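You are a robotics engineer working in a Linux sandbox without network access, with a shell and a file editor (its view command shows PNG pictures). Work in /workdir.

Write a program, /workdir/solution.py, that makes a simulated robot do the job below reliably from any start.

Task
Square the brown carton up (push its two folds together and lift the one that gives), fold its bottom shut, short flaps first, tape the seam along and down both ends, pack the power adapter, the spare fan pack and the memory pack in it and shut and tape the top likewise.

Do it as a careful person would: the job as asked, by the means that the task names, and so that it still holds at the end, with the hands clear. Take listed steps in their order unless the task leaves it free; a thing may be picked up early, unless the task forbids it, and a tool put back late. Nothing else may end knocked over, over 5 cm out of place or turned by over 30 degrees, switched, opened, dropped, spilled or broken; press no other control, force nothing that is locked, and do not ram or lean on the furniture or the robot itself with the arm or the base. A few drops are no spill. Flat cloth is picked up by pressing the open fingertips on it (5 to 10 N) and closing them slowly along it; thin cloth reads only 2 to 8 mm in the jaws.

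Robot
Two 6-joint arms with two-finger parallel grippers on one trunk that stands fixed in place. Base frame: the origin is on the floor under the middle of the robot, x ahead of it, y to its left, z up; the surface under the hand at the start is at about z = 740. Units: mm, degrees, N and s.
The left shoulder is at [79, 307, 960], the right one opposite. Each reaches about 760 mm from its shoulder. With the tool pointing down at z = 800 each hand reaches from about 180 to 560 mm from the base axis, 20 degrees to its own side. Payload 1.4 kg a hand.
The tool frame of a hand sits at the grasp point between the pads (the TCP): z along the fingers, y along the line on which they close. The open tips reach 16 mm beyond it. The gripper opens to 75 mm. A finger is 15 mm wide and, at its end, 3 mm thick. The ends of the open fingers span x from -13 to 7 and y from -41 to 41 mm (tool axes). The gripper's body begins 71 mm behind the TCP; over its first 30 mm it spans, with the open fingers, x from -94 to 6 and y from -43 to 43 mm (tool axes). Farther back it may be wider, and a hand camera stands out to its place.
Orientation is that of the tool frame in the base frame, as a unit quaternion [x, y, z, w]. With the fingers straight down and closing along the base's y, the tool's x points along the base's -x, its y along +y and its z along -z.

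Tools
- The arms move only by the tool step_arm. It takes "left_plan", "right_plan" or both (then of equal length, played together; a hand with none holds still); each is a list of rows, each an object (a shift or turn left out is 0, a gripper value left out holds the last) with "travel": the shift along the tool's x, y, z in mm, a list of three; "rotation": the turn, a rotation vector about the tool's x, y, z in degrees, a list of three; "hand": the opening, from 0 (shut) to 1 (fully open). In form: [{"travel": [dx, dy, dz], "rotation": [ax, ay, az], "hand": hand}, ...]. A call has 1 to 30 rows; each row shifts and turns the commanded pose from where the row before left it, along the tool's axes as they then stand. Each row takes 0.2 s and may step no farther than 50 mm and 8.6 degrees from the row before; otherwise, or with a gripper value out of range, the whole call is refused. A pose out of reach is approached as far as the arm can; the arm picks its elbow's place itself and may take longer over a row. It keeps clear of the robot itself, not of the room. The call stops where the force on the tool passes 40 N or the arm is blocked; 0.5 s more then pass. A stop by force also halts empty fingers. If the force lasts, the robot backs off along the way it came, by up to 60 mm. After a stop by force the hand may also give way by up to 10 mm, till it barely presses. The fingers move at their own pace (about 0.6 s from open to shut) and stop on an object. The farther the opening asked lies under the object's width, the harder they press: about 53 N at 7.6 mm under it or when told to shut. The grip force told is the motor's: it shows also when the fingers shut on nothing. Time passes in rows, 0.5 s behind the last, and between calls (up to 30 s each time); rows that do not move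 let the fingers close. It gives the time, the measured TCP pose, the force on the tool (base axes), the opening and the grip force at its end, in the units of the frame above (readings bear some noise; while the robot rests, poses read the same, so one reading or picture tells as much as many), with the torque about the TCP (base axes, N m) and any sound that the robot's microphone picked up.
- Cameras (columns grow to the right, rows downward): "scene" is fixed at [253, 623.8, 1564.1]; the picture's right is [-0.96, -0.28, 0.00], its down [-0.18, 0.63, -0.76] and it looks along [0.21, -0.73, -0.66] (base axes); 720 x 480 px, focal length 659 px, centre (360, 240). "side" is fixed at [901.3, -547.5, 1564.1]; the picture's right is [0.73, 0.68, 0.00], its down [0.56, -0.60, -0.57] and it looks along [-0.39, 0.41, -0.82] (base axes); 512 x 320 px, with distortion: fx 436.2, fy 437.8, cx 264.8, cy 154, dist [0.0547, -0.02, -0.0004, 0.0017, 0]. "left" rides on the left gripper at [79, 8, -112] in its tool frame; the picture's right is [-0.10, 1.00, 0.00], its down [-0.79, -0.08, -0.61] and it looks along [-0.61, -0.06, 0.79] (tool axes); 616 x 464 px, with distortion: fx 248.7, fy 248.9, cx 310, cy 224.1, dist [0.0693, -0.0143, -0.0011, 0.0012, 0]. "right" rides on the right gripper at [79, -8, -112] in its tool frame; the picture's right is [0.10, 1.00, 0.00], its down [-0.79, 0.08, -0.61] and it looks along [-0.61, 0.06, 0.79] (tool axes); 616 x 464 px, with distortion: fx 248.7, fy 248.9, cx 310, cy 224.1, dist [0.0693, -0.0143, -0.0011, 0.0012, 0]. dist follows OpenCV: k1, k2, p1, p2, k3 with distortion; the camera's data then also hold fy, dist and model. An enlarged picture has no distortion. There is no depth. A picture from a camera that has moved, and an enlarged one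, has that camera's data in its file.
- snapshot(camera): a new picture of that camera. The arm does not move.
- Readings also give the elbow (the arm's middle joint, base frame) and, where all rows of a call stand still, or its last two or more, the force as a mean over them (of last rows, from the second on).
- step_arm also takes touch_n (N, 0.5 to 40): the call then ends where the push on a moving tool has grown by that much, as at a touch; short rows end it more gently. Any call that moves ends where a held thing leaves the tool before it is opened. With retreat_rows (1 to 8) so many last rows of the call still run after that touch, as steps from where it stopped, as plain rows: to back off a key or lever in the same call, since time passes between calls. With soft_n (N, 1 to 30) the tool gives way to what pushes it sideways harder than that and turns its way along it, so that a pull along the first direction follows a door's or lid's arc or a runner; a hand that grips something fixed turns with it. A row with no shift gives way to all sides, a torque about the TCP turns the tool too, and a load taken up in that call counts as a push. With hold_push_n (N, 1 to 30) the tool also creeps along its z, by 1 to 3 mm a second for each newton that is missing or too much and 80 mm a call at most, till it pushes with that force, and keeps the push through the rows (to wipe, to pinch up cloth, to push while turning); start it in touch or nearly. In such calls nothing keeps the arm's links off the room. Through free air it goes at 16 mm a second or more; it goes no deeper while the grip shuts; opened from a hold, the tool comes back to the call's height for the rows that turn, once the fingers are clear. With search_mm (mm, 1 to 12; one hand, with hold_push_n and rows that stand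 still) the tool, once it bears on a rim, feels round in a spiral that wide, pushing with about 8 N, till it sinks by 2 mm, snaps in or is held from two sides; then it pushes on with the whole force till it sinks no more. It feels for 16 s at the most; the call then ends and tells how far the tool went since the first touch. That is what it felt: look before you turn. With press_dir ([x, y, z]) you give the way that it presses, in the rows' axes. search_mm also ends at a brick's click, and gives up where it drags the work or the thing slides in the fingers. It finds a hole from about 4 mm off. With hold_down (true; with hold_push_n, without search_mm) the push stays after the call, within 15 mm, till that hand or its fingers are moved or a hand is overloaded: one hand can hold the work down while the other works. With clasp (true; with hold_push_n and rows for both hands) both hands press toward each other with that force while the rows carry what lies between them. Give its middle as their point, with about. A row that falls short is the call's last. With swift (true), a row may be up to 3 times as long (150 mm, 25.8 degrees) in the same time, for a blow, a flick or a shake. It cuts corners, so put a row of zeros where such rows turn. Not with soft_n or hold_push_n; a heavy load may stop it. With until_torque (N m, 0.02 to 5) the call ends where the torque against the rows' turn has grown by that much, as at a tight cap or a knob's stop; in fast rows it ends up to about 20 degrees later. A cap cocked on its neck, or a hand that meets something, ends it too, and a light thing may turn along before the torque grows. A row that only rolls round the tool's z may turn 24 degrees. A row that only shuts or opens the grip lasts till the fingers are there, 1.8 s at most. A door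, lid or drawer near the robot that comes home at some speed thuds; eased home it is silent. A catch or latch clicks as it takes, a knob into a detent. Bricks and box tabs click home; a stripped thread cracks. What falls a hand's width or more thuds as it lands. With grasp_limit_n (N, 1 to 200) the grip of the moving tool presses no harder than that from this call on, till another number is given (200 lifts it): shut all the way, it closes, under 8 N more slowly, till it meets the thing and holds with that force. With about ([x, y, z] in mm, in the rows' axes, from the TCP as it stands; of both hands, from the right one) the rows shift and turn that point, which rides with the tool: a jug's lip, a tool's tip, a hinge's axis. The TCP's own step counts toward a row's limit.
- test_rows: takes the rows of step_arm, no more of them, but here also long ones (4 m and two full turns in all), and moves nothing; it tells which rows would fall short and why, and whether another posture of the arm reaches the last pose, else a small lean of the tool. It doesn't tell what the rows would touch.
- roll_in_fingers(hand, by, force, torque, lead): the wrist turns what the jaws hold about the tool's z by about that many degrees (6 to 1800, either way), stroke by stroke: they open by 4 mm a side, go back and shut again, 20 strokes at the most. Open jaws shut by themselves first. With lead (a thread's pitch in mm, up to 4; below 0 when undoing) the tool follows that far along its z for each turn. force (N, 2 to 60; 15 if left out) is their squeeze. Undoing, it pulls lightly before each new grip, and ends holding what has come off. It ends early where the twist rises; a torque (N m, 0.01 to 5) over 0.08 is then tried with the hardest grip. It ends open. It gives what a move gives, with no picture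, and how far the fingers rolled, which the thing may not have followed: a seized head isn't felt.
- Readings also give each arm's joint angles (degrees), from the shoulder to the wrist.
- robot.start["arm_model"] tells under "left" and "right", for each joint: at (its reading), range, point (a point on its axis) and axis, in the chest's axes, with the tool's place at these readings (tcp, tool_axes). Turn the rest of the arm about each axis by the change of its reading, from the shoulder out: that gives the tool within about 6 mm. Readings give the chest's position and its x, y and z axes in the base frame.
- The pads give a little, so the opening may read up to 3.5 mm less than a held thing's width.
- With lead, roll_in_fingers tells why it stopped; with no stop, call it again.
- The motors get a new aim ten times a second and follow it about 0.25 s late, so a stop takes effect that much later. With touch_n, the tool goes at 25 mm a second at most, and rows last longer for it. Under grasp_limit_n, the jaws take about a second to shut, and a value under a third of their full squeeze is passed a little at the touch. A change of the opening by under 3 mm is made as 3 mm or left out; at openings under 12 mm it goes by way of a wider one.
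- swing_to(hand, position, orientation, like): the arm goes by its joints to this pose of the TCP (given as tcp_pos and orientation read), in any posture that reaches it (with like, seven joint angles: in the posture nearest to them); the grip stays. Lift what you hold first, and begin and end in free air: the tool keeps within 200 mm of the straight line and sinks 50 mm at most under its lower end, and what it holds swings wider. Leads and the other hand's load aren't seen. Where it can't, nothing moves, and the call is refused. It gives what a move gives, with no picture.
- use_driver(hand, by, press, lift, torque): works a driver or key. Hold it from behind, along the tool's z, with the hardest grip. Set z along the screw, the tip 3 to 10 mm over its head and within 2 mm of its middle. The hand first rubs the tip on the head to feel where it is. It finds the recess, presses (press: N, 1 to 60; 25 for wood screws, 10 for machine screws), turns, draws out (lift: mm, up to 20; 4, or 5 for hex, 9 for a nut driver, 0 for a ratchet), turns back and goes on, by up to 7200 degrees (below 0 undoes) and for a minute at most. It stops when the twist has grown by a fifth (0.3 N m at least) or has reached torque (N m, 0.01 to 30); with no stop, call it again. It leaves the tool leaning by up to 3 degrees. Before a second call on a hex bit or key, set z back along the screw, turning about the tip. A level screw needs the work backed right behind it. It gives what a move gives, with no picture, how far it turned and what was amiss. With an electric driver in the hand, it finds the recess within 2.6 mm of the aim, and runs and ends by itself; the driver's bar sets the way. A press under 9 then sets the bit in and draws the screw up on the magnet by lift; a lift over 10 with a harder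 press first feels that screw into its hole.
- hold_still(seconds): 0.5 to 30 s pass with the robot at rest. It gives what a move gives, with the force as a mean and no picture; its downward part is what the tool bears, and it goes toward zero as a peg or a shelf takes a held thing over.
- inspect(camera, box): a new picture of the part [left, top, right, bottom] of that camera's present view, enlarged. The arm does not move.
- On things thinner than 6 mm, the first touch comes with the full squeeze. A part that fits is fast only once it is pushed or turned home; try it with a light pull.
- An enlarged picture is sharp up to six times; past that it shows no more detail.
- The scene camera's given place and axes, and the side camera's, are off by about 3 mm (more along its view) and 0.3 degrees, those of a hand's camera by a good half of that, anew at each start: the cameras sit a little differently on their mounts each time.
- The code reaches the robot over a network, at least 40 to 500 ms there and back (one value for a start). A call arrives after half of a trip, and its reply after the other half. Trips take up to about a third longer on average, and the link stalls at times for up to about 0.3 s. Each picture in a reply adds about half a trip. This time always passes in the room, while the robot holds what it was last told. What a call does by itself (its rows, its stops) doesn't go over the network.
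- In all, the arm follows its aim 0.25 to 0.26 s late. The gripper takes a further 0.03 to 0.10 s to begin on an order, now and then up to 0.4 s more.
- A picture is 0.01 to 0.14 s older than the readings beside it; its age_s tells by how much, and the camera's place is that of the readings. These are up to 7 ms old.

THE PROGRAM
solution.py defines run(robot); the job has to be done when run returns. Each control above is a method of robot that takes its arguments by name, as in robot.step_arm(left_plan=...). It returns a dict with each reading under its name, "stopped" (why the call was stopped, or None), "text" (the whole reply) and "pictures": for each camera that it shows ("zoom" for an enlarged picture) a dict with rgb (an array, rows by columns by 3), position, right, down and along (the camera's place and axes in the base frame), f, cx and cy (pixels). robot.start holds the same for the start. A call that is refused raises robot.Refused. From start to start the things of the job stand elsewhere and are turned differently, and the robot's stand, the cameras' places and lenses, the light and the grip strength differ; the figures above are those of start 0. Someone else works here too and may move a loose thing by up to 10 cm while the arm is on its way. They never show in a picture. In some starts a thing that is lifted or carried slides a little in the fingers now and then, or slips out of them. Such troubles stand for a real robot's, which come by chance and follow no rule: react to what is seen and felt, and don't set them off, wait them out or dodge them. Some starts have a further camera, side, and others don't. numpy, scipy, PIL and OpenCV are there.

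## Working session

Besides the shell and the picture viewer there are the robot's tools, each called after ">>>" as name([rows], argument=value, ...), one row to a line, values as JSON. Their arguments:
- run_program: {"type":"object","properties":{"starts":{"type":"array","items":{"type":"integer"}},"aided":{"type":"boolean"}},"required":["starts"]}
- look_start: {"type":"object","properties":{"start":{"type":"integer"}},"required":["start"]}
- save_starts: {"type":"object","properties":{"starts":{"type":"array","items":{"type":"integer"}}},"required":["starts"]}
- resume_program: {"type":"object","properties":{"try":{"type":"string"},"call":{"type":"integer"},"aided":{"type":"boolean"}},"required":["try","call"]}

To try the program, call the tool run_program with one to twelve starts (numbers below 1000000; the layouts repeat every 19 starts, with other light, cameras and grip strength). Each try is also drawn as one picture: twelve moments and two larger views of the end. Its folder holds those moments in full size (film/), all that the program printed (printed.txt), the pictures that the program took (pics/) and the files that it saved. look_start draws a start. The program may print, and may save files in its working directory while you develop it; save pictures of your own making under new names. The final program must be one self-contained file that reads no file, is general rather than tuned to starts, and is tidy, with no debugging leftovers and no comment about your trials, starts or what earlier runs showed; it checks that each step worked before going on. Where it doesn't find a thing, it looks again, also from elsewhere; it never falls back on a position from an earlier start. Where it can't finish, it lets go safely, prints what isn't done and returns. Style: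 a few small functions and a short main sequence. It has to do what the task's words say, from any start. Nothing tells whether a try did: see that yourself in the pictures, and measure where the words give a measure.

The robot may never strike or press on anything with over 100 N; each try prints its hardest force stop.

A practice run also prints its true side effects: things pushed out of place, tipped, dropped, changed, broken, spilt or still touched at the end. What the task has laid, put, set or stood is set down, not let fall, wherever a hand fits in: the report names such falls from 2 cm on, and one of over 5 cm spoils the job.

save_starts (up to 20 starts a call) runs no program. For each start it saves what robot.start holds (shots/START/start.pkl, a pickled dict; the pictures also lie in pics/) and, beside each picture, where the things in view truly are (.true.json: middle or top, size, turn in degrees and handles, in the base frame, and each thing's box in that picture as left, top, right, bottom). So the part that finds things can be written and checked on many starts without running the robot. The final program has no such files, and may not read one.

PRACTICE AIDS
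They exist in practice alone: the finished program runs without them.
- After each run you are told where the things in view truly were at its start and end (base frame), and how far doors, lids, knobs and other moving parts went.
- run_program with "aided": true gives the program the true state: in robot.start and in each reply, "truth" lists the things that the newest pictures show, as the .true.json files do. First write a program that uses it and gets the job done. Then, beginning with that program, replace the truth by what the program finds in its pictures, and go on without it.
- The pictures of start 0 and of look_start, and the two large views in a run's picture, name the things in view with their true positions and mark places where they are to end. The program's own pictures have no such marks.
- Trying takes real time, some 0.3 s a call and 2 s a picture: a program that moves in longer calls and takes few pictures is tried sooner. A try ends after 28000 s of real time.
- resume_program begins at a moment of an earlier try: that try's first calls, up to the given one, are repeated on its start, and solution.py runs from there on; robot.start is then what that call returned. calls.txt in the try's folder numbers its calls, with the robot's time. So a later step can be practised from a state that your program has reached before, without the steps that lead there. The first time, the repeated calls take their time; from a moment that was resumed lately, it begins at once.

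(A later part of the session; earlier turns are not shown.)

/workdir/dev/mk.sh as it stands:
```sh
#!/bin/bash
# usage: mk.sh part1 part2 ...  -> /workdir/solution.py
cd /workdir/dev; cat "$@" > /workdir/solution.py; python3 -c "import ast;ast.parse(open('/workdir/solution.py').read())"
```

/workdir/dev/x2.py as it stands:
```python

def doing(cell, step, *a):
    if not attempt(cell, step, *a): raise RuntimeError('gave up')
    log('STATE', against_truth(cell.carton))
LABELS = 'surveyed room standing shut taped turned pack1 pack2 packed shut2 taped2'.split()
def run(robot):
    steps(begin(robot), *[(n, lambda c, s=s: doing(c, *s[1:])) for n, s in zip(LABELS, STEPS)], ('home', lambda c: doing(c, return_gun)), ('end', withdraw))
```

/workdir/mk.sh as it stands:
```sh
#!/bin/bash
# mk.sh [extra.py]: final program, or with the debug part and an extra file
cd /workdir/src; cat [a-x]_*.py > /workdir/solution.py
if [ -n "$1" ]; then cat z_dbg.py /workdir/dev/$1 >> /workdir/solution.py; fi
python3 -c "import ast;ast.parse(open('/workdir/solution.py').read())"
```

```bash
cd /workdir && cat src/j_main.py && cat dev/t30.py
```

```text
# ---------------------------------------------------------------- the job

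def draw_back(arm):
    """Set down what a hand holds, and lift the hand clear."""
    above = arm.eased(raised(backed(arm.place, 25), 60), margin=4)
    if arm.pressing:
        arm.lift_off(above)
    elif arm.held is arm.cell.carton:
        set_down(arm, station(arm.cell))
    elif arm.held:
        arm.move(above, step=12)
        put_back(arm)
    else:
        if arm.cell.last[arm.name + '_grip_force'] > 5 and arm.width > 1.5:
            arm.stay(4, arm.width + 30)
        arm.move(above, step=12)


def withdraw(cell):
    """Bring both hands to rest, empty."""
    for action, arm in itertools.product((draw_back, rest), (cell.left, cell.right)):
        for _ in range(3):
            with contextlib.suppress(Trouble):
                action(arm)
                break


def attempt(cell, step, *arguments, tries=7):
    """Do a step; after trouble draw back, look at the carton and take the step up again. Tells whether it was done."""
    for count in range(tries):
        try:
            if count and step is not survey:
                if step in (shut_flaps, tape) and not (cell.carton.guesses or cell.carton.lies):
                    expect_flaps(cell.carton)
                look_over(cell)
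            step(cell, *arguments)
            return True
        except Trouble as trouble:
            print(f'Trouble: {trouble}.')
            withdraw(cell)
    return False


STEPS = [('find the things', survey), ('make room', make_room), ('square the carton up', set_up),
         ('fold its bottom shut', shut_flaps), ('tape its bottom', tape), ('turn it over', turn_over),
         *[(f'pack the {name}', pack_in, name) for name in BERTHS],
         ('fold its top shut', shut_flaps), ('tape its top', tape)]


def run(robot):
    cell, left_to_do = Cell(robot), list(STEPS)
    while left_to_do and attempt(cell, *left_to_do[0][1:]):
        left_to_do.pop(0)
    if cell.gun_home is not None and not attempt(cell, return_gun):
        left_to_do.append(('put the tape gun back',))
    withdraw(cell)
    print('Not done: ' + ', '.join(step[0] for step in left_to_do) + '.' if left_to_do else 'The carton is packed and taped.')
"""t30.py mode n0 n1: random dry runs. mode p: fallen packs; c: strayed carton"""
import sys; args=sys.argv[1:]; sys.argv=['x']
exec(open('/workdir/dev/t9.py').read().split('_parking=parking')[0])
tape_shows=lambda a:True; check_hold=lambda a:True
Arm.lift_off=lambda s,*p:(setattr(s,'pressing',False),s.move(*p))
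_put=put
def put(arm,place,width,away=raised):
    if arm.held is not arm.cell.gun: arm.cell.notes+=f' [{arm.name[0]} {place[0,3]:.0f},{place[1,3]:.0f} r{angle(place[2,1],place[2,2]):.0f}]'
    _put(arm,place,width,away)
def packs(k,r,c):
    make_room(c); c.carton.values=np.r_[0,np.zeros(4),np.full(4,90.)]; c.carton.place=nudged(station(c),np.r_[r.normal(0,8,2),0,0,0,r.normal(0,2)]); c.notes=''
    name=list(BERTHS)[r.integers(3)]; p,=[p for p in c.packs if p.name==name]; c.packs=[q for q in c.packs if list(BERTHS).index(q.name)>=list(BERTHS).index(name)]
    while True:
        t=r.uniform(0,0.6); xy=(1-t)*p.place[:2,3]+t*c.carton.place[:2,3]+r.normal(0,30,2)
        P=lying_at(p,*xy,heading(p.place)+r.normal(0,40),p.RESTS[int(r.random()<0.4)])
        if min(box_gap(apply(P,np.vstack([p.skin(),p.skin()*(0,1,1)])),b).min() for b in c.obstacles(but=[p])[1:])>1: break
    p.place=P; p.fallen=True; loc=apply(inv(c.carton.place),P[:3,3])
    c.notes=f'{name[:3]} {P[0,3]:.0f},{P[1,3]:.0f} y{heading(P):.0f} r{roll_of(P)} in carton {loc[0]:.0f},{loc[1]:.0f} gap {room_round(p,P[None])[0]:.0f}'
    lies=[False]; global lies_inside; lies_inside=lambda p:box_gap(p.place[:3,3],c.carton.box())<-10
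    pack_in(c,name)
def carton(k,r,c):
    make_room(c); fl=r.integers(2); c.carton.values=np.r_[r.normal(0,1.5),np.zeros(4),np.full(4,90.*fl)]
    w=r.uniform(0,360); far=r.choice([34,34,80]); d=np.r_[far*cos(w),far*sin(w),0,0,0,r.uniform(-1,1)*(6.9 if far<35 else 25)]
    c.carton.place=nudged(station(c),d); c.notes=f'floored{fl} stray {d[[0,1,5]].round()}'
    if fl:
        for n in BERTHS: pack_in(c,n)
    shut_flaps(c); tape(c)
    if not fl: turn_over(c)
def one(k):
    r=np.random.default_rng(k); s=k%19; c=ideal_cell(s); c.notes=''; t0=time.time(); survey(c)
    try: {'p':packs,'c':carton}[args[0]](k,r,c); e='OK'
    except Trouble as x: e=f'{x} {[f.name for f in traceback.extract_tb(x.__traceback__)[2:7]]}'
    return f'{k} L{s} {c.notes} {e} {time.time()-t0:.0f}s'
if __name__=='__main__':
    import multiprocessing as mp
    with mp.Pool(2) as p:
        for r in p.imap(one,range(int(args[1]),int(args[2])) if args[1]!='=' else list(map(int,args[2:]))): print(r,flush=True)
```

```bash
cd /workdir && ./mk.sh x2.py && (OMP_NUM_THREADS=1 python3 dev/t30.py c 0 40 > /tmp/t30c.txt 2>&1 &) ; cat src/a_geo.py src/b_rig.py
```

```text
"""Squares a flat carton up, shuts and tapes its bottom, packs three things in it, and shuts and tapes its top.

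Lengths are in mm, angles in degrees, forces in N. A pose is a 4 x 4 matrix in the base frame.
The carton's frame has X along the seam toward the robot's left, Y toward the front wall and Z toward the flaps in work.
"""
import collections
import contextlib
import heapq
import itertools
import math
import re

import cv2
import numpy as np
from scipy.spatial.distance import cdist
from scipy.spatial.transform import Rotation


class Trouble(Exception):
    """A step did not work."""


# ---------------------------------------------------------------- geometry

X, Y, Z = np.eye(3)
CORNERS = np.array(list(itertools.product((-1.0, 1.0), repeat=3)))


def sin(degrees):
    return np.sin(np.radians(degrees))


def cos(degrees):
    return np.cos(np.radians(degrees))


def angle(y, x):
    return np.degrees(np.arctan2(y, x))


def unit(v):
    return np.asarray(v, float) / np.linalg.norm(v)


def rot(axis, degrees):
    """Rotation about an axis; a stack of them for an array of angles."""
    K = np.cross(np.eye(3), unit(axis))
    a = np.asarray(degrees, float)[..., None, None]
    return np.eye(3) + sin(a) * K + (1 - cos(a)) * (K @ K)


def rotvec(R):
    return Rotation.from_matrix(R).as_rotvec(degrees=True)


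def from_rotvec(v):
    return Rotation.from_rotvec(np.array(v, float), degrees=True).as_matrix()


def pose(p=(0, 0, 0), R=np.eye(3)):
    T = np.zeros(np.broadcast_shapes(np.shape(p)[:-1], R.shape[:-2]) + (4, 4))
    T[..., :3, :3], T[..., :3, 3], T[..., 3, 3] = R, p, 1
    return T


def flat_pose(x, y, z, yaw):
    return pose(np.stack(np.broadcast_arrays(x, y, z), -1), rot(Z, yaw))


def heading(T):
    return angle(T[1, 0], T[0, 0])


def raised(T, height):
    return pose((0, 0, height)) @ T


def backed(T, distance):
    """A tool pose, drawn back along the fingers."""
    return T @ pose((0, 0, -distance))


def inv(T):
    return np.linalg.inv(T)


def apply(T, points):
    points = np.asarray(points, float)
    if points.ndim == 1:
        return T[..., :3, :3] @ points + T[..., :3, 3]
    return points @ np.swapaxes(T[..., :3, :3], -1, -2) + T[..., None, :3, 3]


def between(A, B, t):
    return pose(A[:3, 3] + t * (B[:3, 3] - A[:3, 3]), A[:3, :3] @ from_rotvec(t * rotvec(A[:3, :3].T @ B[:3, :3])))


def nudged(T, change):
    """T, shifted by change[:3] and turned about its own origin by change[3:6]."""
    return pose(T[:3, 3] + change[:3], from_rotvec(change[3:6]) @ T[:3, :3])


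def nudge_between(A, B):
    return np.r_[B[:3, 3] - A[:3, 3], rotvec(B[:3, :3] @ A[:3, :3].T)]


def aim(z, x):
    """Tool axes with the fingers along z and the camera's side as near to x as may be."""
    z = unit(z)
    x = unit(np.asarray(x, float) - z * np.dot(x, z))
    return np.column_stack([x, np.cross(z, x), z])


def tip_at(p, R):
    """Tool pose that puts the finger tips at p."""
    return backed(pose(p, R), 16)


def block(low, high):
    return np.where(CORNERS < 0, low, high).astype(float)


def drum(x, y, radius, low, high, sides=24):
    a = np.arange(sides) * 360 / sides
    return np.array([(x + radius * cos(b), y + radius * sin(b), z) for b in a for z in (low, high)])


def box_around(T, points):
    """The box with the axes of T that holds these points of T's frame: its pose and half its size."""
    low, high = np.min(points, 0), np.max(points, 0)
    return T @ pose((low + high) / 2), (high - low) / 2


def box_gap(points, box):
    """Distance of points from a box, below zero inside it."""
    d = np.abs(apply(inv(box[0]), points)) - box[1]
    return np.linalg.norm(np.maximum(d, 0), axis=-1) + np.minimum(d.max(-1), 0)


# ---------------------------------------------------------------- the arms

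SIDE = {'left': 1.0, 'right': -1.0}
OTHER = {'left': 'right', 'right': 'left'}
LIMITS = np.array([[-148, 173], [-88, 118], [24, 175], [-88, 88], [2, 178], [-118, 118]], float)
STIFFNESS = np.array([80e3, 80e3, 80e3, 10e3, 10e3, 10e3])
LEVERS = np.array([7, 7, 6, 4, 3, 2])
NUDGES = np.array(list(itertools.product(range(-60, 61, 5), range(-60, 61, 5), range(-60, 61, 10))))
DOWN = aim(-Z, -X)
BEAM = block((-130, -480, 780), (160, 480, 850))
POLE = block((-110, -45, 780), (-15, 45, 1700))


def mount(hand):
    return np.array([60, 300 * SIDE[hand], 960])


def link_frames(hand, q):
    """Frames of the arm's links, from the shoulder to the tool, at joint angles q."""
    s, q = -SIDE[hand], np.moveaxis(q, -1, 0)
    T, frames = pose(mount(hand), rot(Z, s * q[0])), []
    for shift, axis, turn in (((20, 0, 0), Y, q[1]), ((0, 0, 264), Y, q[2]), ((-60, 0, 245), Y, q[3]),
                              ((0, 0, 74), X, s * (q[4] - 90)), ((0, 0, 35.3), Z, s * q[5]), ((44, 0, 131), Z, 0)):
        T = T @ pose(shift, rot(axis, turn))
        frames.append(T)
    return frames


def joints_for(hand, T):
    """Elbow-up joint angles for tool poses. Beyond the arm's length the elbow's angle falls below its limit."""
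    s = -SIDE[hand]
    w = np.moveaxis(apply(T, (-44, 0, -166.3)) - mount(hand), -1, 0)
    yaw = angle(w[1], w[0])
    R = rot(Z, -yaw) @ T[..., :3, :3]
    swing = -np.degrees(np.arcsin(np.clip(R[..., 1, 2], -1, 1)))
    pitch = (angle(R[..., 0, 2], R[..., 2, 2]) + 45) % 360 - 45
    r, z = np.hypot(w[0], w[1]) - 20 - 74 * sin(pitch), w[2] - 74 * cos(pitch)
    upper, fore = 264.0, math.hypot(60, 245)
    reach = (r * r + z * z - upper ** 2 - fore ** 2) / (2 * upper * fore)
    bend = np.degrees(np.arccos(np.clip(reach, -1, 1))) - 100 * np.maximum(reach - 1, 0)
    shoulder = angle(r, z) - angle(fore * sin(bend), upper + fore * cos(bend))
    elbow = bend + angle(60, 245)
    return np.stack([s * yaw, shoulder, elbow, pitch - shoulder - elbow, s * swing + 90, s * angle(R[..., 1, 0], R[..., 1, 1])], -1)


def joint_margin(q):
    return np.minimum(q - LIMITS[:, 0], LIMITS[:, 1] - q).min(-1)


def joint_torques(hand, q, point, force, torque=0.0):
    """Torques (N mm) at the joints from a force at a point of the tool."""
    s, f = -SIDE[hand], link_frames(hand, q)
    axes = [s * Z, f[0][:3, 1], f[1][:3, 1], f[2][:3, 1], s * f[3][:3, 0], s * f[4][:3, 2]]
    origins = [mount(hand)] + [T[:3, 3] for T in f[:5]]
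    return np.array([a @ (np.cross(point - o, force) + torque) for a, o in zip(axes, origins)])


def hand_parts(hand, width):
    """Corners of the convex parts of a hand in its tool frame: the fingers, the body and the camera."""
    w = width / 2
    finger = np.array([(-4, w, 16), (4, w, 16), (-4, w + 3, 16), (4, w + 3, 16), (-16, w, -5), (-16, w + 6, -5), (6, w + 8, -5),
                       (-45, w + 8, -30), (6, w + 15, -30), (-84, w, -64), (-84, w + 12, -64), (6, w, -64), (6, w + 26, -62)])
    camera = np.array([79, 8 * SIDE[hand], -112]) + 17 * CORNERS
    return [finger, finger * (1, -1, 1), block((-94, -48, -101), (6, 48, -66)), camera]


def arm_balls(hand, q, width, load=np.zeros((0, 3))):
    """Middles and radii of balls that cover the arm from the elbow on, with what the hand holds."""
    f = link_frames(hand, q)
    skin = np.vstack(hand_parts(hand, width) + [load, [(-44, y, z) for y in (-48, 48) for z in (-66, -101)], [(-94, 0, -85), (35, 0, -120)]])
    groups = ((f[5], skin, 0), (f[5], [(-44, 0, -125), (-44, 0, -165)], 38), (f[2], [(0, 0, 74), (0, 0, 37), (0, 0, 0)], 48),
              (f[1], [(-60, 0, z) for z in range(0, 220, 50)], 42))
    return np.concatenate([apply(T, p) for T, p, _ in groups], -2), np.concatenate([[r] * len(p) for _, p, r in groups])


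# ---------------------------------------------------------------- moving

class Arm:
    """One arm. Its poses are true ones: the errors of its readings, as far as the pictures have shown them, are taken off.

    The errors are the offsets of its joints (6), the lean (2) and shift (3) of its foot, and the seat of its camera (6)."""

    SPREAD = (0.6, 0.7, 0.6, 2.5, 1.2, 2.5, 0.4, 0.5, 3, 3, 3, 1.5, 1.5, 1.5, 0.2, 0.2, 0.2)
    PLAY = np.r_[0.15, 0.15, 0.15, 0.3, 0.3, 0.6, np.zeros(11)]

    def __init__(self, cell, name):
        self.cell, self.name = cell, name
        self.errors = np.r_[0, 1.0, 0.4, 0, 0, 0, 0, -1.1, np.zeros(9)]
        self.foot = self.foot_for(self.errors)
        self.held, self.hold, self.source, self.pressing = None, None, None, False
        self.was_told(self.reading)

    def foot_for(self, errors):
        home, lean = pose((340, 280 * SIDE[self.name], 960), DOWN), pose(R=from_rotvec((errors[6], errors[7], 0)))
        bent = lean @ link_frames(self.name, joints_for(self.name, home) + errors[:6])[-1]
        return pose(errors[8:11] + home[:3, 3] - bent[:3, 3]) @ lean

    def correct(self, change):
        self.errors = self.errors + change
        self.foot = self.foot_for(self.errors)

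    def camera(self, given, errors):
        """True pose of the hand's camera, from the one given with its picture."""
        tool = self.foot_for(errors) @ link_frames(self.name, self.q + errors[:6])[-1]
        return tool @ nudged(inv(self.reading) @ given, errors[11:])

    def joints(self, T):
        return joints_for(self.name, inv(self.foot) @ T) - self.errors[:6]

    def tool(self, q):
        return self.foot @ link_frames(self.name, q + self.errors[:6])[-1]

    @property
    def reading(self):
        last = self.cell.last
        return pose(last[self.name + '_tcp_pos'], Rotation.from_quat(last[self.name + '_orientation']).as_matrix())

    @property
    def q(self):
        return joints_for(self.name, self.reading)

    @property
    def place(self):
        return self.tool(self.q)

    @property
    def aim(self):
        return self.tool(self.order)

    @property
    def tip(self):
        return apply(self.place, (0, 0, 16))

    @property
    def width(self):
        return self.cell.last[self.name + '_gripper_width']

    @property
    def force(self):
        return np.array(self.cell.last[self.name + '_wrist_force'])

    @property
    def other(self):
        return self.cell.arms[OTHER[self.name]]

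    def give(self, q, force, point):
        """How far the soft joints give way to a force at a point of the tool."""
        at = apply(link_frames(self.name, q)[-1], point)
        return np.degrees(joint_torques(self.name, q, at, np.asarray(force, float)) / STIFFNESS)

    def sag(self, q):
        if self.held is None:
            return np.zeros(6)
        return self.give(q, -self.held.weight * Z, apply(inv(self.hold), self.held.middle))

    def pushing(self, T, force, point=(0, 0, 0)):
        """The aim with which the tool, held up at T, pushes with this force."""
        q = self.joints(T)
        return self.tool(q + self.give(q, force, point))

    def was_told(self, T):
        """Note the aim that the robot has for this arm, in terms of its readings."""
        q = joints_for(self.name, T)
        self.sent, self.order = T, q + self.sag(q)

    def aims(self, path):
        """The poses to tell the robot for a path of joint angles, beginning with the one that it has."""
        return np.array([self.sent] + [link_frames(self.name, q - self.sag(q))[-1] for q in path])

    def move(self, *poses, width=None, **options):
        self.cell.move({self: poses}, widths={self: width}, **options)

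    def stay(self, rows=3, width=None, **options):
        self.cell.play({self: np.tile(self.order, (rows, 1))}, {self: width}, **options)

    def go(self, T, width=None):
        """Go to T by a free way."""
        self.cell.play({self: paced(self, route(self, self.joints(T)))}, {self: width})

    def hold_down(self, force):
        self.pressing = True
        self.stay(15, hold_push_n=force, press_dir=(self.reading[:3, :3].T @ -Z).tolist(), hold_down=True)

    def lift_off(self, *poses):
        """Leave a hold_down. The robot has shifted the aim by itself; the force tells by how much."""
        wrench = np.r_[self.force, 1000 * np.array(self.cell.last[self.name + '_torque'])]
        bend = np.degrees(joint_torques(self.name, self.q, self.reading[:3, 3], wrench[:3], wrench[3:]) / STIFFNESS)
        self.was_told(link_frames(self.name, self.q - bend)[-1])
        self.pressing = False
        self.move(*poses)
        self.was_told(self.reading)

    def carry(self, thing, hold=None):
        """Take up a load, or none. What the robot was told stays as it is, so that the next move eases the weight on or off."""
        self.held, self.hold = thing, hold
        self.was_told(self.sent)

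    def lose_hold(self):
        """What the hand held has slipped out. It is believed to lie below, till it is looked for."""
        thing = self.held
        thing.fall(self.place @ inv(self.hold))
        thing.fallen = True
        self.carry(None)
        raise Trouble(f'the {thing.name} slipped out of the {self.name} hand')

    def balls(self, q, width=None):
        load = np.zeros((0, 3)) if self.held is None else apply(inv(self.hold), self.held.skin())
        middles, radii = arm_balls(self.name, q + self.errors[:6], self.width if width is None else width, load)
        return apply(self.foot, middles), radii

    def clearance(self, q, width=None, boxes=None):
        """Least distance from things, from the other arm and from its own upper arm, at these joint angles."""
        middles, radii = self.balls(q, width)
        others, their_radii = self.other.balls(self.other.q)
        gaps = [box_gap(middles, box) for box in (self.cell.obstacles() if boxes is None else boxes)]
        gaps.append((cdist(middles.reshape(-1, 3), others) - their_radii - 15).min(1).reshape(middles.shape[:-1]))
        for name, angles, top, radius in ((self.name, q, 150, 52), (self.other.name, self.other.q, 250, 72)):
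            upper = apply(link_frames(name, angles)[0], [(0, 0, z) for z in range(-50, top + 1, 50)])
            gaps.append(np.linalg.norm(middles[..., None, :] - upper[..., None, :, :], axis=-1).min(-1) - radius)
        return (np.min(gaps, 0) - radii).min(-1)

    def eased(self, T, point=(0, 0, 16), margin=12.0):
        """T, turned about a point of the tool as little as the reach asks."""
        if joint_margin(self.joints(T)) >= margin:
            return T
        choices = pose(apply(T, point), from_rotvec(NUDGES) @ T[:3, :3]) @ pose(-np.asarray(point, float))
        return choices[np.argmin(np.linalg.norm(NUDGES, axis=1) + 10 * np.maximum(margin - joint_margin(self.joints(choices)), 0))]


def route(arm, goal):
    """Corners of a way through the joint angles that keeps clear of things; an A* search that tests its edges late."""
    ends = np.array([arm.order, goal])
    lifted = [backed(raised(T, up), back) for T in arm.tool(ends) for up, back in ((60, 0), (130, 0), (0, 70), (70, 70))]
    dice = arm.cell.dice
    spots = ends[0] + dice.random((500, 1)) * (goal - ends[0]) + dice.normal(size=(500, 6)) * (20, 25, 30, 30, 25, 30)
    spots = np.vstack([arm.joints(np.array(lifted)), spots])
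    spots = spots[joint_margin(spots) > 3]
    boxes = arm.cell.obstacles()
    spots = np.vstack([ends, spots[arm.clearance(spots, boxes=boxes) > 30][:70]])
    length, end_gaps = cdist(spots * LEVERS, spots * LEVERS), arm.clearance(ends, boxes=boxes)

    def lack(a, b):
        q = np.linspace(spots[a], spots[b], int(length[a, b] / 15) + 2)
        needed = np.minimum(28, (end_gaps - 2 + 0.15 * cdist(q * LEVERS, ends * LEVERS)).min(1))
        return np.maximum(needed - arm.clearance(q, boxes=boxes), 0).max()

    queue, done = [(0.0, 0.0, (0,), True)], set()
    while True:
        _, cost, way, tested = heapq.heappop(queue)
        if way[-1] in done:
            continue
        if not tested:
            cost += 40 * lack(*way[-2:])
            heapq.heappush(queue, (cost + length[way[-1], 1], cost, way, True))
        elif way[-1] != 1:
            done.add(way[-1])
            for k, leg in enumerate(length[way[-1]] + 20):
                heapq.heappush(queue, (cost + leg + length[k, 1], cost + leg, way + (k,), False))
        elif max(map(lack, way, way[1:])) > 20:
            raise Trouble(f'the {arm.name} hand has no free way')
        else:
            return spots[list(way)]


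def paced(arm, corners):
    """Joint angles, row by row, along a way, with a short halt at each corner."""
    path = []
    for a, b in zip(corners, corners[1:]):
        share = np.linspace(0, 1, 40)
        T = arm.tool(a + share[:, None] * (b - a))
        rows = np.r_[0, np.cumsum(rows_between(T[:-1], T[1:], *((32, 7) if arm.held is None else (20, 4.5))))]
        path += [a + s * (b - a) for s in np.interp(np.linspace(0, rows[-1], int(rows[-1]) + 2)[1:], rows, share)] + [b]


def rows_between(A, B, step, turn):
    gap = inv(A) @ B
    return np.maximum(np.linalg.norm(gap[..., :3, 3], axis=-1) / step, np.linalg.norm(rotvec(gap[..., :3, :3]), axis=-1) / turn)


def plan_for(aims, width):
    rows = [{'travel': step[:3, 3].tolist(), 'rotation': rotvec(step[:3, :3]).tolist()} for step in inv(aims[:-1]) @ aims[1:]]
    if width is not None:
        rows[0]['hand'] = float(np.clip(width / 75, 0, 1))
    return rows
```

```bash
cd /workdir && cat src/d_cell.py src/e_look.py
```

```text
# ---------------------------------------------------------------- the work cell

BOARD_SHAPE = [block((-180, y, -1), (180, y + 220, 0)) for y in (-440, -220, 0, 220)]
PACKS = (('fan pack', blue_colours, (85, 56, 26)), ('power adapter', black_colours, (108, 46, 30)), ('memory pack', green_colours, (92, 44, 20)))
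FELL_SHORT = r'(\w+) hand out of reach.*?row (\d+).*?short by ([\d.]+) mm'
RAN_EMPTY = r'row (\d+) \((\w+).*left the tool'


class Cell:
    """The robot and the things before it."""

    def __init__(self, robot):
        self.robot, self.last, self.gun_home = robot, robot.start, None
        self.dice = np.random.default_rng(0)
        self.arms = {name: Arm(self, name) for name in SIDE}
        self.left, self.right, self.scene = self.arms['left'], self.arms['right'], SceneCamera()
        self.board = Thing(self, 'board', board_colours, BOARD_SHAPE, range(-12, 13, 4))
        self.carton, self.gun = Carton(self), Gun(self)
        self.packs = [Thing(self, name, colours, [CORNERS * size / 2], range(0, 180, 15), 1.0) for name, colours, size in PACKS]
        self.belief = Belief()
        for eye in (self.left, self.right, self.scene):
            self.belief.reset(eye, eye.SPREAD)
        for thing in [self.board, self.carton, self.gun] + self.packs:
            self.belief.reset(thing, np.r_[FOUND, np.full(len(thing.values), 2.0)])

    def send(self, paths, widths, options):
        """One call of the robot. It ends at a row that falls short, and after a stop both arms aim at where they are."""
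        aims = {arm: arm.aims(path) for arm, path in paths.items()}
        try:
            self.last = self.robot.step_arm(**{arm.name + '_plan': plan_for(aims[arm], widths.get(arm)) for arm in aims}, **options)
        except self.robot.Refused as refusal:
            raise Trouble(f'a move was refused: {refusal}')
        short = {name: (int(row), float(lack)) for name, row, lack in re.findall(FELL_SHORT, self.last['text'])}
        row = min([row for row, _ in short.values()], default=-1)
        for arm, T in aims.items():
            share = short[arm.name][1] / (math.dist(T[row, :3, 3], T[row - 1, :3, 3]) + 0.01) if arm.name in short else 0
            arm.was_told(between(T[row], T[row - 1], min(share, 1)))
        for arm in self.arms.values() if self.last['stopped'] else ():
            arm.was_told(arm.reading)
        return self.last['stopped'] or ('out of reach' if short else '')

    def play(self, paths, widths, **options):
        """Run equally long paths of joint angles, one set a row. A stop is trouble, unless it only tells that jaws ran empty as meant."""
        if joint_margin(np.array(list(paths.values()))).min() < 0:
            raise Trouble('a hand cannot reach its aim')
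        first = 0
        while first < len(next(iter(paths.values()))):
            stop = self.send({arm: path[first:first + 30] for arm, path in paths.items()}, widths, options)
            emptied = re.search(RAN_EMPTY, stop)
            for arm in self.arms.values():
                if arm.held and (emptied and emptied[2] == arm.name or arm.held is not self.carton and arm.width < 8):
                    arm.lose_hold()
            if stop and not emptied:
                raise Trouble(f'a move was stopped: {stop}')
            first += int(emptied[1]) - 1 if emptied else 30

    def move(self, goals, step=30.0, turn=7.0, widths=None, **options):
        """Move one or both hands straight through the poses given for them."""
        paths = {arm: [arm.aim] for arm in goals}
        for poses in zip(*goals.values()):
            legs = [(path, path[-1], T) for path, T in zip(paths.values(), poses)]
            rows = int(max(rows_between(A, B, step, turn) for _, A, B in legs)) + 1
            for path, A, B in legs:
                path += [between(A, B, (k + 1) / rows) for k in range(rows)]
        self.play({arm: arm.joints(np.array(path[1:])) for arm, path in paths.items()}, widths or {}, **options)

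    def loose_things(self):
        held = [arm.held for arm in self.arms.values()]
        return [thing for thing in [self.carton, self.gun] + self.packs if thing.place is not None and thing not in held]

    def obstacles(self, but=()):
        """Boxes round the table, the robot's stand, the card that leans behind the board, and the things."""
        boxes = [box_around(np.eye(4), points) for points in (block((-500, -2000, 0), (2000, 2000, TOP)), BEAM, POLE)]
        if self.board.place is not None:
            foot = pose((290 if self.gun.fallen else 197, 0, 0), rot(Y, 24))
            boxes.append(box_around(self.board.place @ foot, block((0, -230, -50), (300, 450, 380))))
        return boxes + [thing.box() for thing in self.loose_things() if thing not in but]

    def on_board(self, points, margin):
        if self.board.place is None:
            return np.ones(np.shape(points)[:-1], bool)
        return (np.abs(apply(inv(self.board.place), points)[..., :2]) < (180 - margin, 440 - margin)).all(-1)

    def view(self, eye):
        self.last = {**self.last, **self.robot.snapshot(camera=eye.name)}
        return self.prepared(eye, self.last['pictures'][eye.name])

    def prepared(self, eye, picture):
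        """The view of a picture, with the robot marked in it and the board's colour taken from it."""
        view = View(eye, picture)
        view.hide(BEAM, 2)
        for arm in self.arms.values():
            view.hide_arm(arm)
            if arm.held is not None:
                arm.held.place = arm.place @ inv(arm.hold)
        view.inside = view.free
        return view

    def single_out(self, view, thing):
        view.free = view.inside.copy()
        for other in [self.carton] if thing is self.gun else [self.carton, self.gun] + self.packs:
            if other is not thing and other.place is not None:
                view.hide(apply(other.place, other.skin()), 3)
        if self.board.place is not None:
            spots = np.stack(np.meshgrid(np.arange(-160, 161, 16), np.arange(-420, 421, 20), 0), -1)[:, :, 0]
            pixels = view.project(apply(self.board.place, spots))
            colours = sample(view.rgb, pixels)[sample(view.free, pixels) > 0.99]
            if len(colours) > 10:
                view.ground = commonest(colours)

    def see(self, view, thing, near=None, reach=160):
        """Measure a thing in a view, and search round about if it is not clearly where it was believed.

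        Returns how far off the thing may still be, as seen from that camera: without bound if it was not seen."""
        self.single_out(view, thing)
        guesses = [] if thing.place is None else [(thing.place, thing.values)] + thing.guesses
        fits = self.belief.best_fits(view, thing, guesses)
        if reach and (not fits or thing.guesses and fits[0][0].share < 0.9):
            before = self.belief.covariance.copy()
            self.belief.loosen(thing, FOUND)
            fits = self.belief.best_fits(view, thing, [fit[1:] for fit in fits] + [
                (T, values) for place, values in guesses or [(near, thing.values)]
                for T in likely_places(view, thing, place if near is None or thing.guesses else near, values, reach)]) or fits
            if not fits:
                self.belief.covariance = before
        if not fits:
            return math.inf
        (fit, thing.place, thing.values), *rivals = fits
        self.belief.update(view, thing, fit)
        rivals = [(nudged(place, rival.change), values + rival.change[6:]) for rival, place, values in rivals]
        thing.guesses = [rival for rival in rivals if thing.offset(*rival) > 25][:3]
        x, y, *_, yaw = np.diag(fit.covariance)[:6]
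        return math.sqrt(x + y + yaw * (thing.radius / 57) ** 2)


# ---------------------------------------------------------------- looking for things

TURNS = np.array([rot(Z, way) @ rot(Y, lean) @ rot(Z, roll - way) @ DOWN for lean in range(0, 76, 15)
                  for way in np.linspace(0, 360, 1 + lean // 3, endpoint=False) for roll in range(0, 360, 20)])
SIGHT = unit((-0.22, 0, 1))
SURE = 4.0
PUSHED = (8, 8, 0.5, 0.3, 0.3, 4)


def outlooks(arm, target, distance):
    """The free joint angles at which the hand's camera faces the target, from this far or, if there are but few, from nearer and farther."""
    q = np.zeros((0, 6))
    for share in (1, 0.8, 1.25, 0.65, 1.5):
        more = arm.joints(pose(target, TURNS) @ pose(-share * distance * SIGHT - (79, 0, -112)))
        more = more[joint_margin(more) > 8]
        q = np.vstack([q, more[arm.clearance(more) > 20]]) if len(more) else q
        if len(q) > 25:
            break
    return q


def viewpoint(arm, thing, target, distance, tried=(), along=None):
    """Joint angles from which the hand's camera has a free view of the target: near by, but unlike those tried."""
    q = outlooks(arm, target, distance)
    if len(q) == 0:
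        raise Trouble(f'the {arm.name} hand cannot get a view of the {thing.name}')
    eyes = apply(arm.tool(q), (79, 0, -112))
    rays = np.linspace(eyes, target, 10)[:-1]
    others, radii = arm.other.balls(arm.other.q)
    gaps = [(cdist(rays.reshape(-1, 3), others) - radii - 40).min(1).reshape(rays.shape[:-1])]
    gaps += [box_gap(rays, box) - 15 for box in arm.cell.obstacles(but=[thing])[1:]]
    cost = np.linalg.norm((q - arm.order) * LEVERS, axis=1) + 30 * np.maximum(-np.min(gaps, (0, 1)), 0)
    cost += 100 * np.maximum(35 - arm.clearance(q), 0) + 40 * arm.cell.dice.random(len(q))
    cost += 2500 * (1 - (target - eyes) @ unit(-Z if along is None else along) / np.linalg.norm(target - eyes, axis=1))
    for earlier in tried:
        cost += 15 * np.maximum(80 - np.linalg.norm((q - earlier) * (1, 1, 1, 1, 1.5, 0.6), axis=1), 0)
    return q[cost.argmin()]


def find(arm, thing, distance=260, along=None, sure=SURE, spot=(0, 0, 0)):
    """Look with a hand's camera, from one place after another, till the thing's place is known well. Returns the last view."""
    cell, tried = arm.cell, []
    cell.belief.loosen(thing, PUSHED)
    spots = itertools.cycle(SIDE[arm.name] * np.array([(70, 320, 0), (-40, 300, 0), (0, 0, 0), (0, -250, 0)]))
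    for attempt in range(8):
        near, away = thing.place, distance + 20 * attempt
        if near is None or (attempt > 3 and thing is not cell.carton):
            near, away = lying_at(thing, *apply(cell.board.place, next(spots))[:2]), 420
        tried.append(viewpoint(arm, thing, apply(near, spot), away, tried, along))
        arm.go(arm.tool(tried[-1]))
        view = cell.view(arm)
        doubt = cell.see(view, thing, near, 380 if thing.fallen else 280)
        spot_packs(cell, view, near)
        if doubt < sure:
            return view
        if doubt == math.inf and thing.fallen:
            thing.fall(thing.place)
        if attempt % 2:
            cell.see(cell.view(cell.scene), thing, near, 450)
    raise Trouble(f'the {thing.name} is not found')


def spot_packs(cell, view, near):
    """Search a view for the packs whose places are not known."""
    for pack in cell.packs:
        if pack.place is None:
            cell.see(view, pack, lying_at(pack, *near[:2, 3]), 480)


def glance(thing, *eyes):
    """Measure a thing anew with cameras that stay where they are. Tells whether one of them saw it."""
    cell = thing.cell
    cell.belief.loosen(thing, PUSHED)
    return min(cell.see(cell.view(eye), thing) for eye in eyes) < 2.5 * SURE


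def approach(thing, width, goals):
    """Bring hands to the places that goals() gives by a thing, and follow the thing if it has been moved meanwhile."""
    cell, settled = thing.cell, False
    for _ in range(5):
        before, arms = (thing.place, thing.values), goals()
        for arm, T in arms.items():
            arm.go(T, None if arm.held else width)
        if settled:
            return
        seen = glance(thing, cell.scene, *arms)
        if not seen:
            find(next(iter(arms)), thing, 220 + 0.8 * thing.radius)
        settled = thing.offset(*before) < 15
        if seen and settled:
            return
    raise Trouble(f'the {thing.name} does not lie still')


def check_hold(arm):
    """Measure how the held thing sits in the jaws. Tells whether it is still about where it was gripped."""
    cell, thing = arm.cell, arm.held
    cell.belief.reset(thing, np.full(6 + len(thing.values), 5.0))
    seen = cell.see(cell.view(arm), thing, reach=0) < 3 * SURE
    if seen:
        arm.hold = inv(thing.place) @ arm.place
    return seen


def rest(arm, width=None):
    """Go out of the way. Hanging free, the arm also shows if the robot's aim is not the one that was noted."""
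    arm.go(pose((290, 400 * SIDE[arm.name], 990), rot(Z, 20 * SIDE[arm.name]) @ DOWN), width)
    if rows_between(arm.sent, arm.reading, 9, 4) > 1:
        arm.was_told(arm.reading)


def find_flat_carton(cell):
    """Search the table before the robot with the scene camera, then with the hands' cameras."""
    near, tried = pose((450, -150, TOP + 6), LYING), []
    view = cell.view(cell.scene)
    for arm in (cell.right, cell.left) * 3:
        if cell.see(view, cell.carton, near, 350) < 10:
            return
        tried.append(viewpoint(arm, cell.carton, near[:3, 3], 420, tried))
        arm.go(arm.tool(tried[-1]))
        view = cell.view(arm)
        if cell.see(view, cell.carton, near, 350) > 10:
            rest(arm)
            view = cell.view(cell.scene)
    raise Trouble('the carton is not found')


def calibrate(arm, looks=4):
    """Look at the flat carton from many sides, which shows the errors of the arm's readings."""
    cell, tried, seen = arm.cell, [], 0
    while seen < looks:
        if len(tried) > 2 * looks:
            raise Trouble(f'the {arm.name} camera does not see the carton')
        tried.append(viewpoint(arm, cell.carton, cell.carton.place[:3, 3], 340, tried, (0.3, -0.3 * SIDE[arm.name], -1)))
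        arm.go(arm.tool(tried[-1]))
        view = cell.view(arm)
        seen += cell.see(view, cell.carton) < SURE
        cell.see(view, cell.board)
        spot_packs(cell, view, cell.board.place)


def survey(cell):
    find_flat_carton(cell)
    cell.board.place = flat_pose(*cell.carton.place[:2, 3], TOP, 0)
    cell.belief.reset(cell.board, (40, 40, 0.5, 0.1, 0.1, 4))
    for arm in (cell.left, cell.right):
        rest(arm)
    view = cell.view(cell.scene)
    cell.see(view, cell.board)
    cell.see(view, cell.gun, lying_at(cell.gun, *cell.board.place[:2, 3]), 480)
    spot_packs(cell, view, cell.board.place)
    for arm, things in ((cell.right, [cell.gun]), (cell.left, cell.packs)):
        calibrate(arm)
        for thing in things:
            find(arm, thing, 300, sure=1.5 * SURE)
        rest(arm)
```

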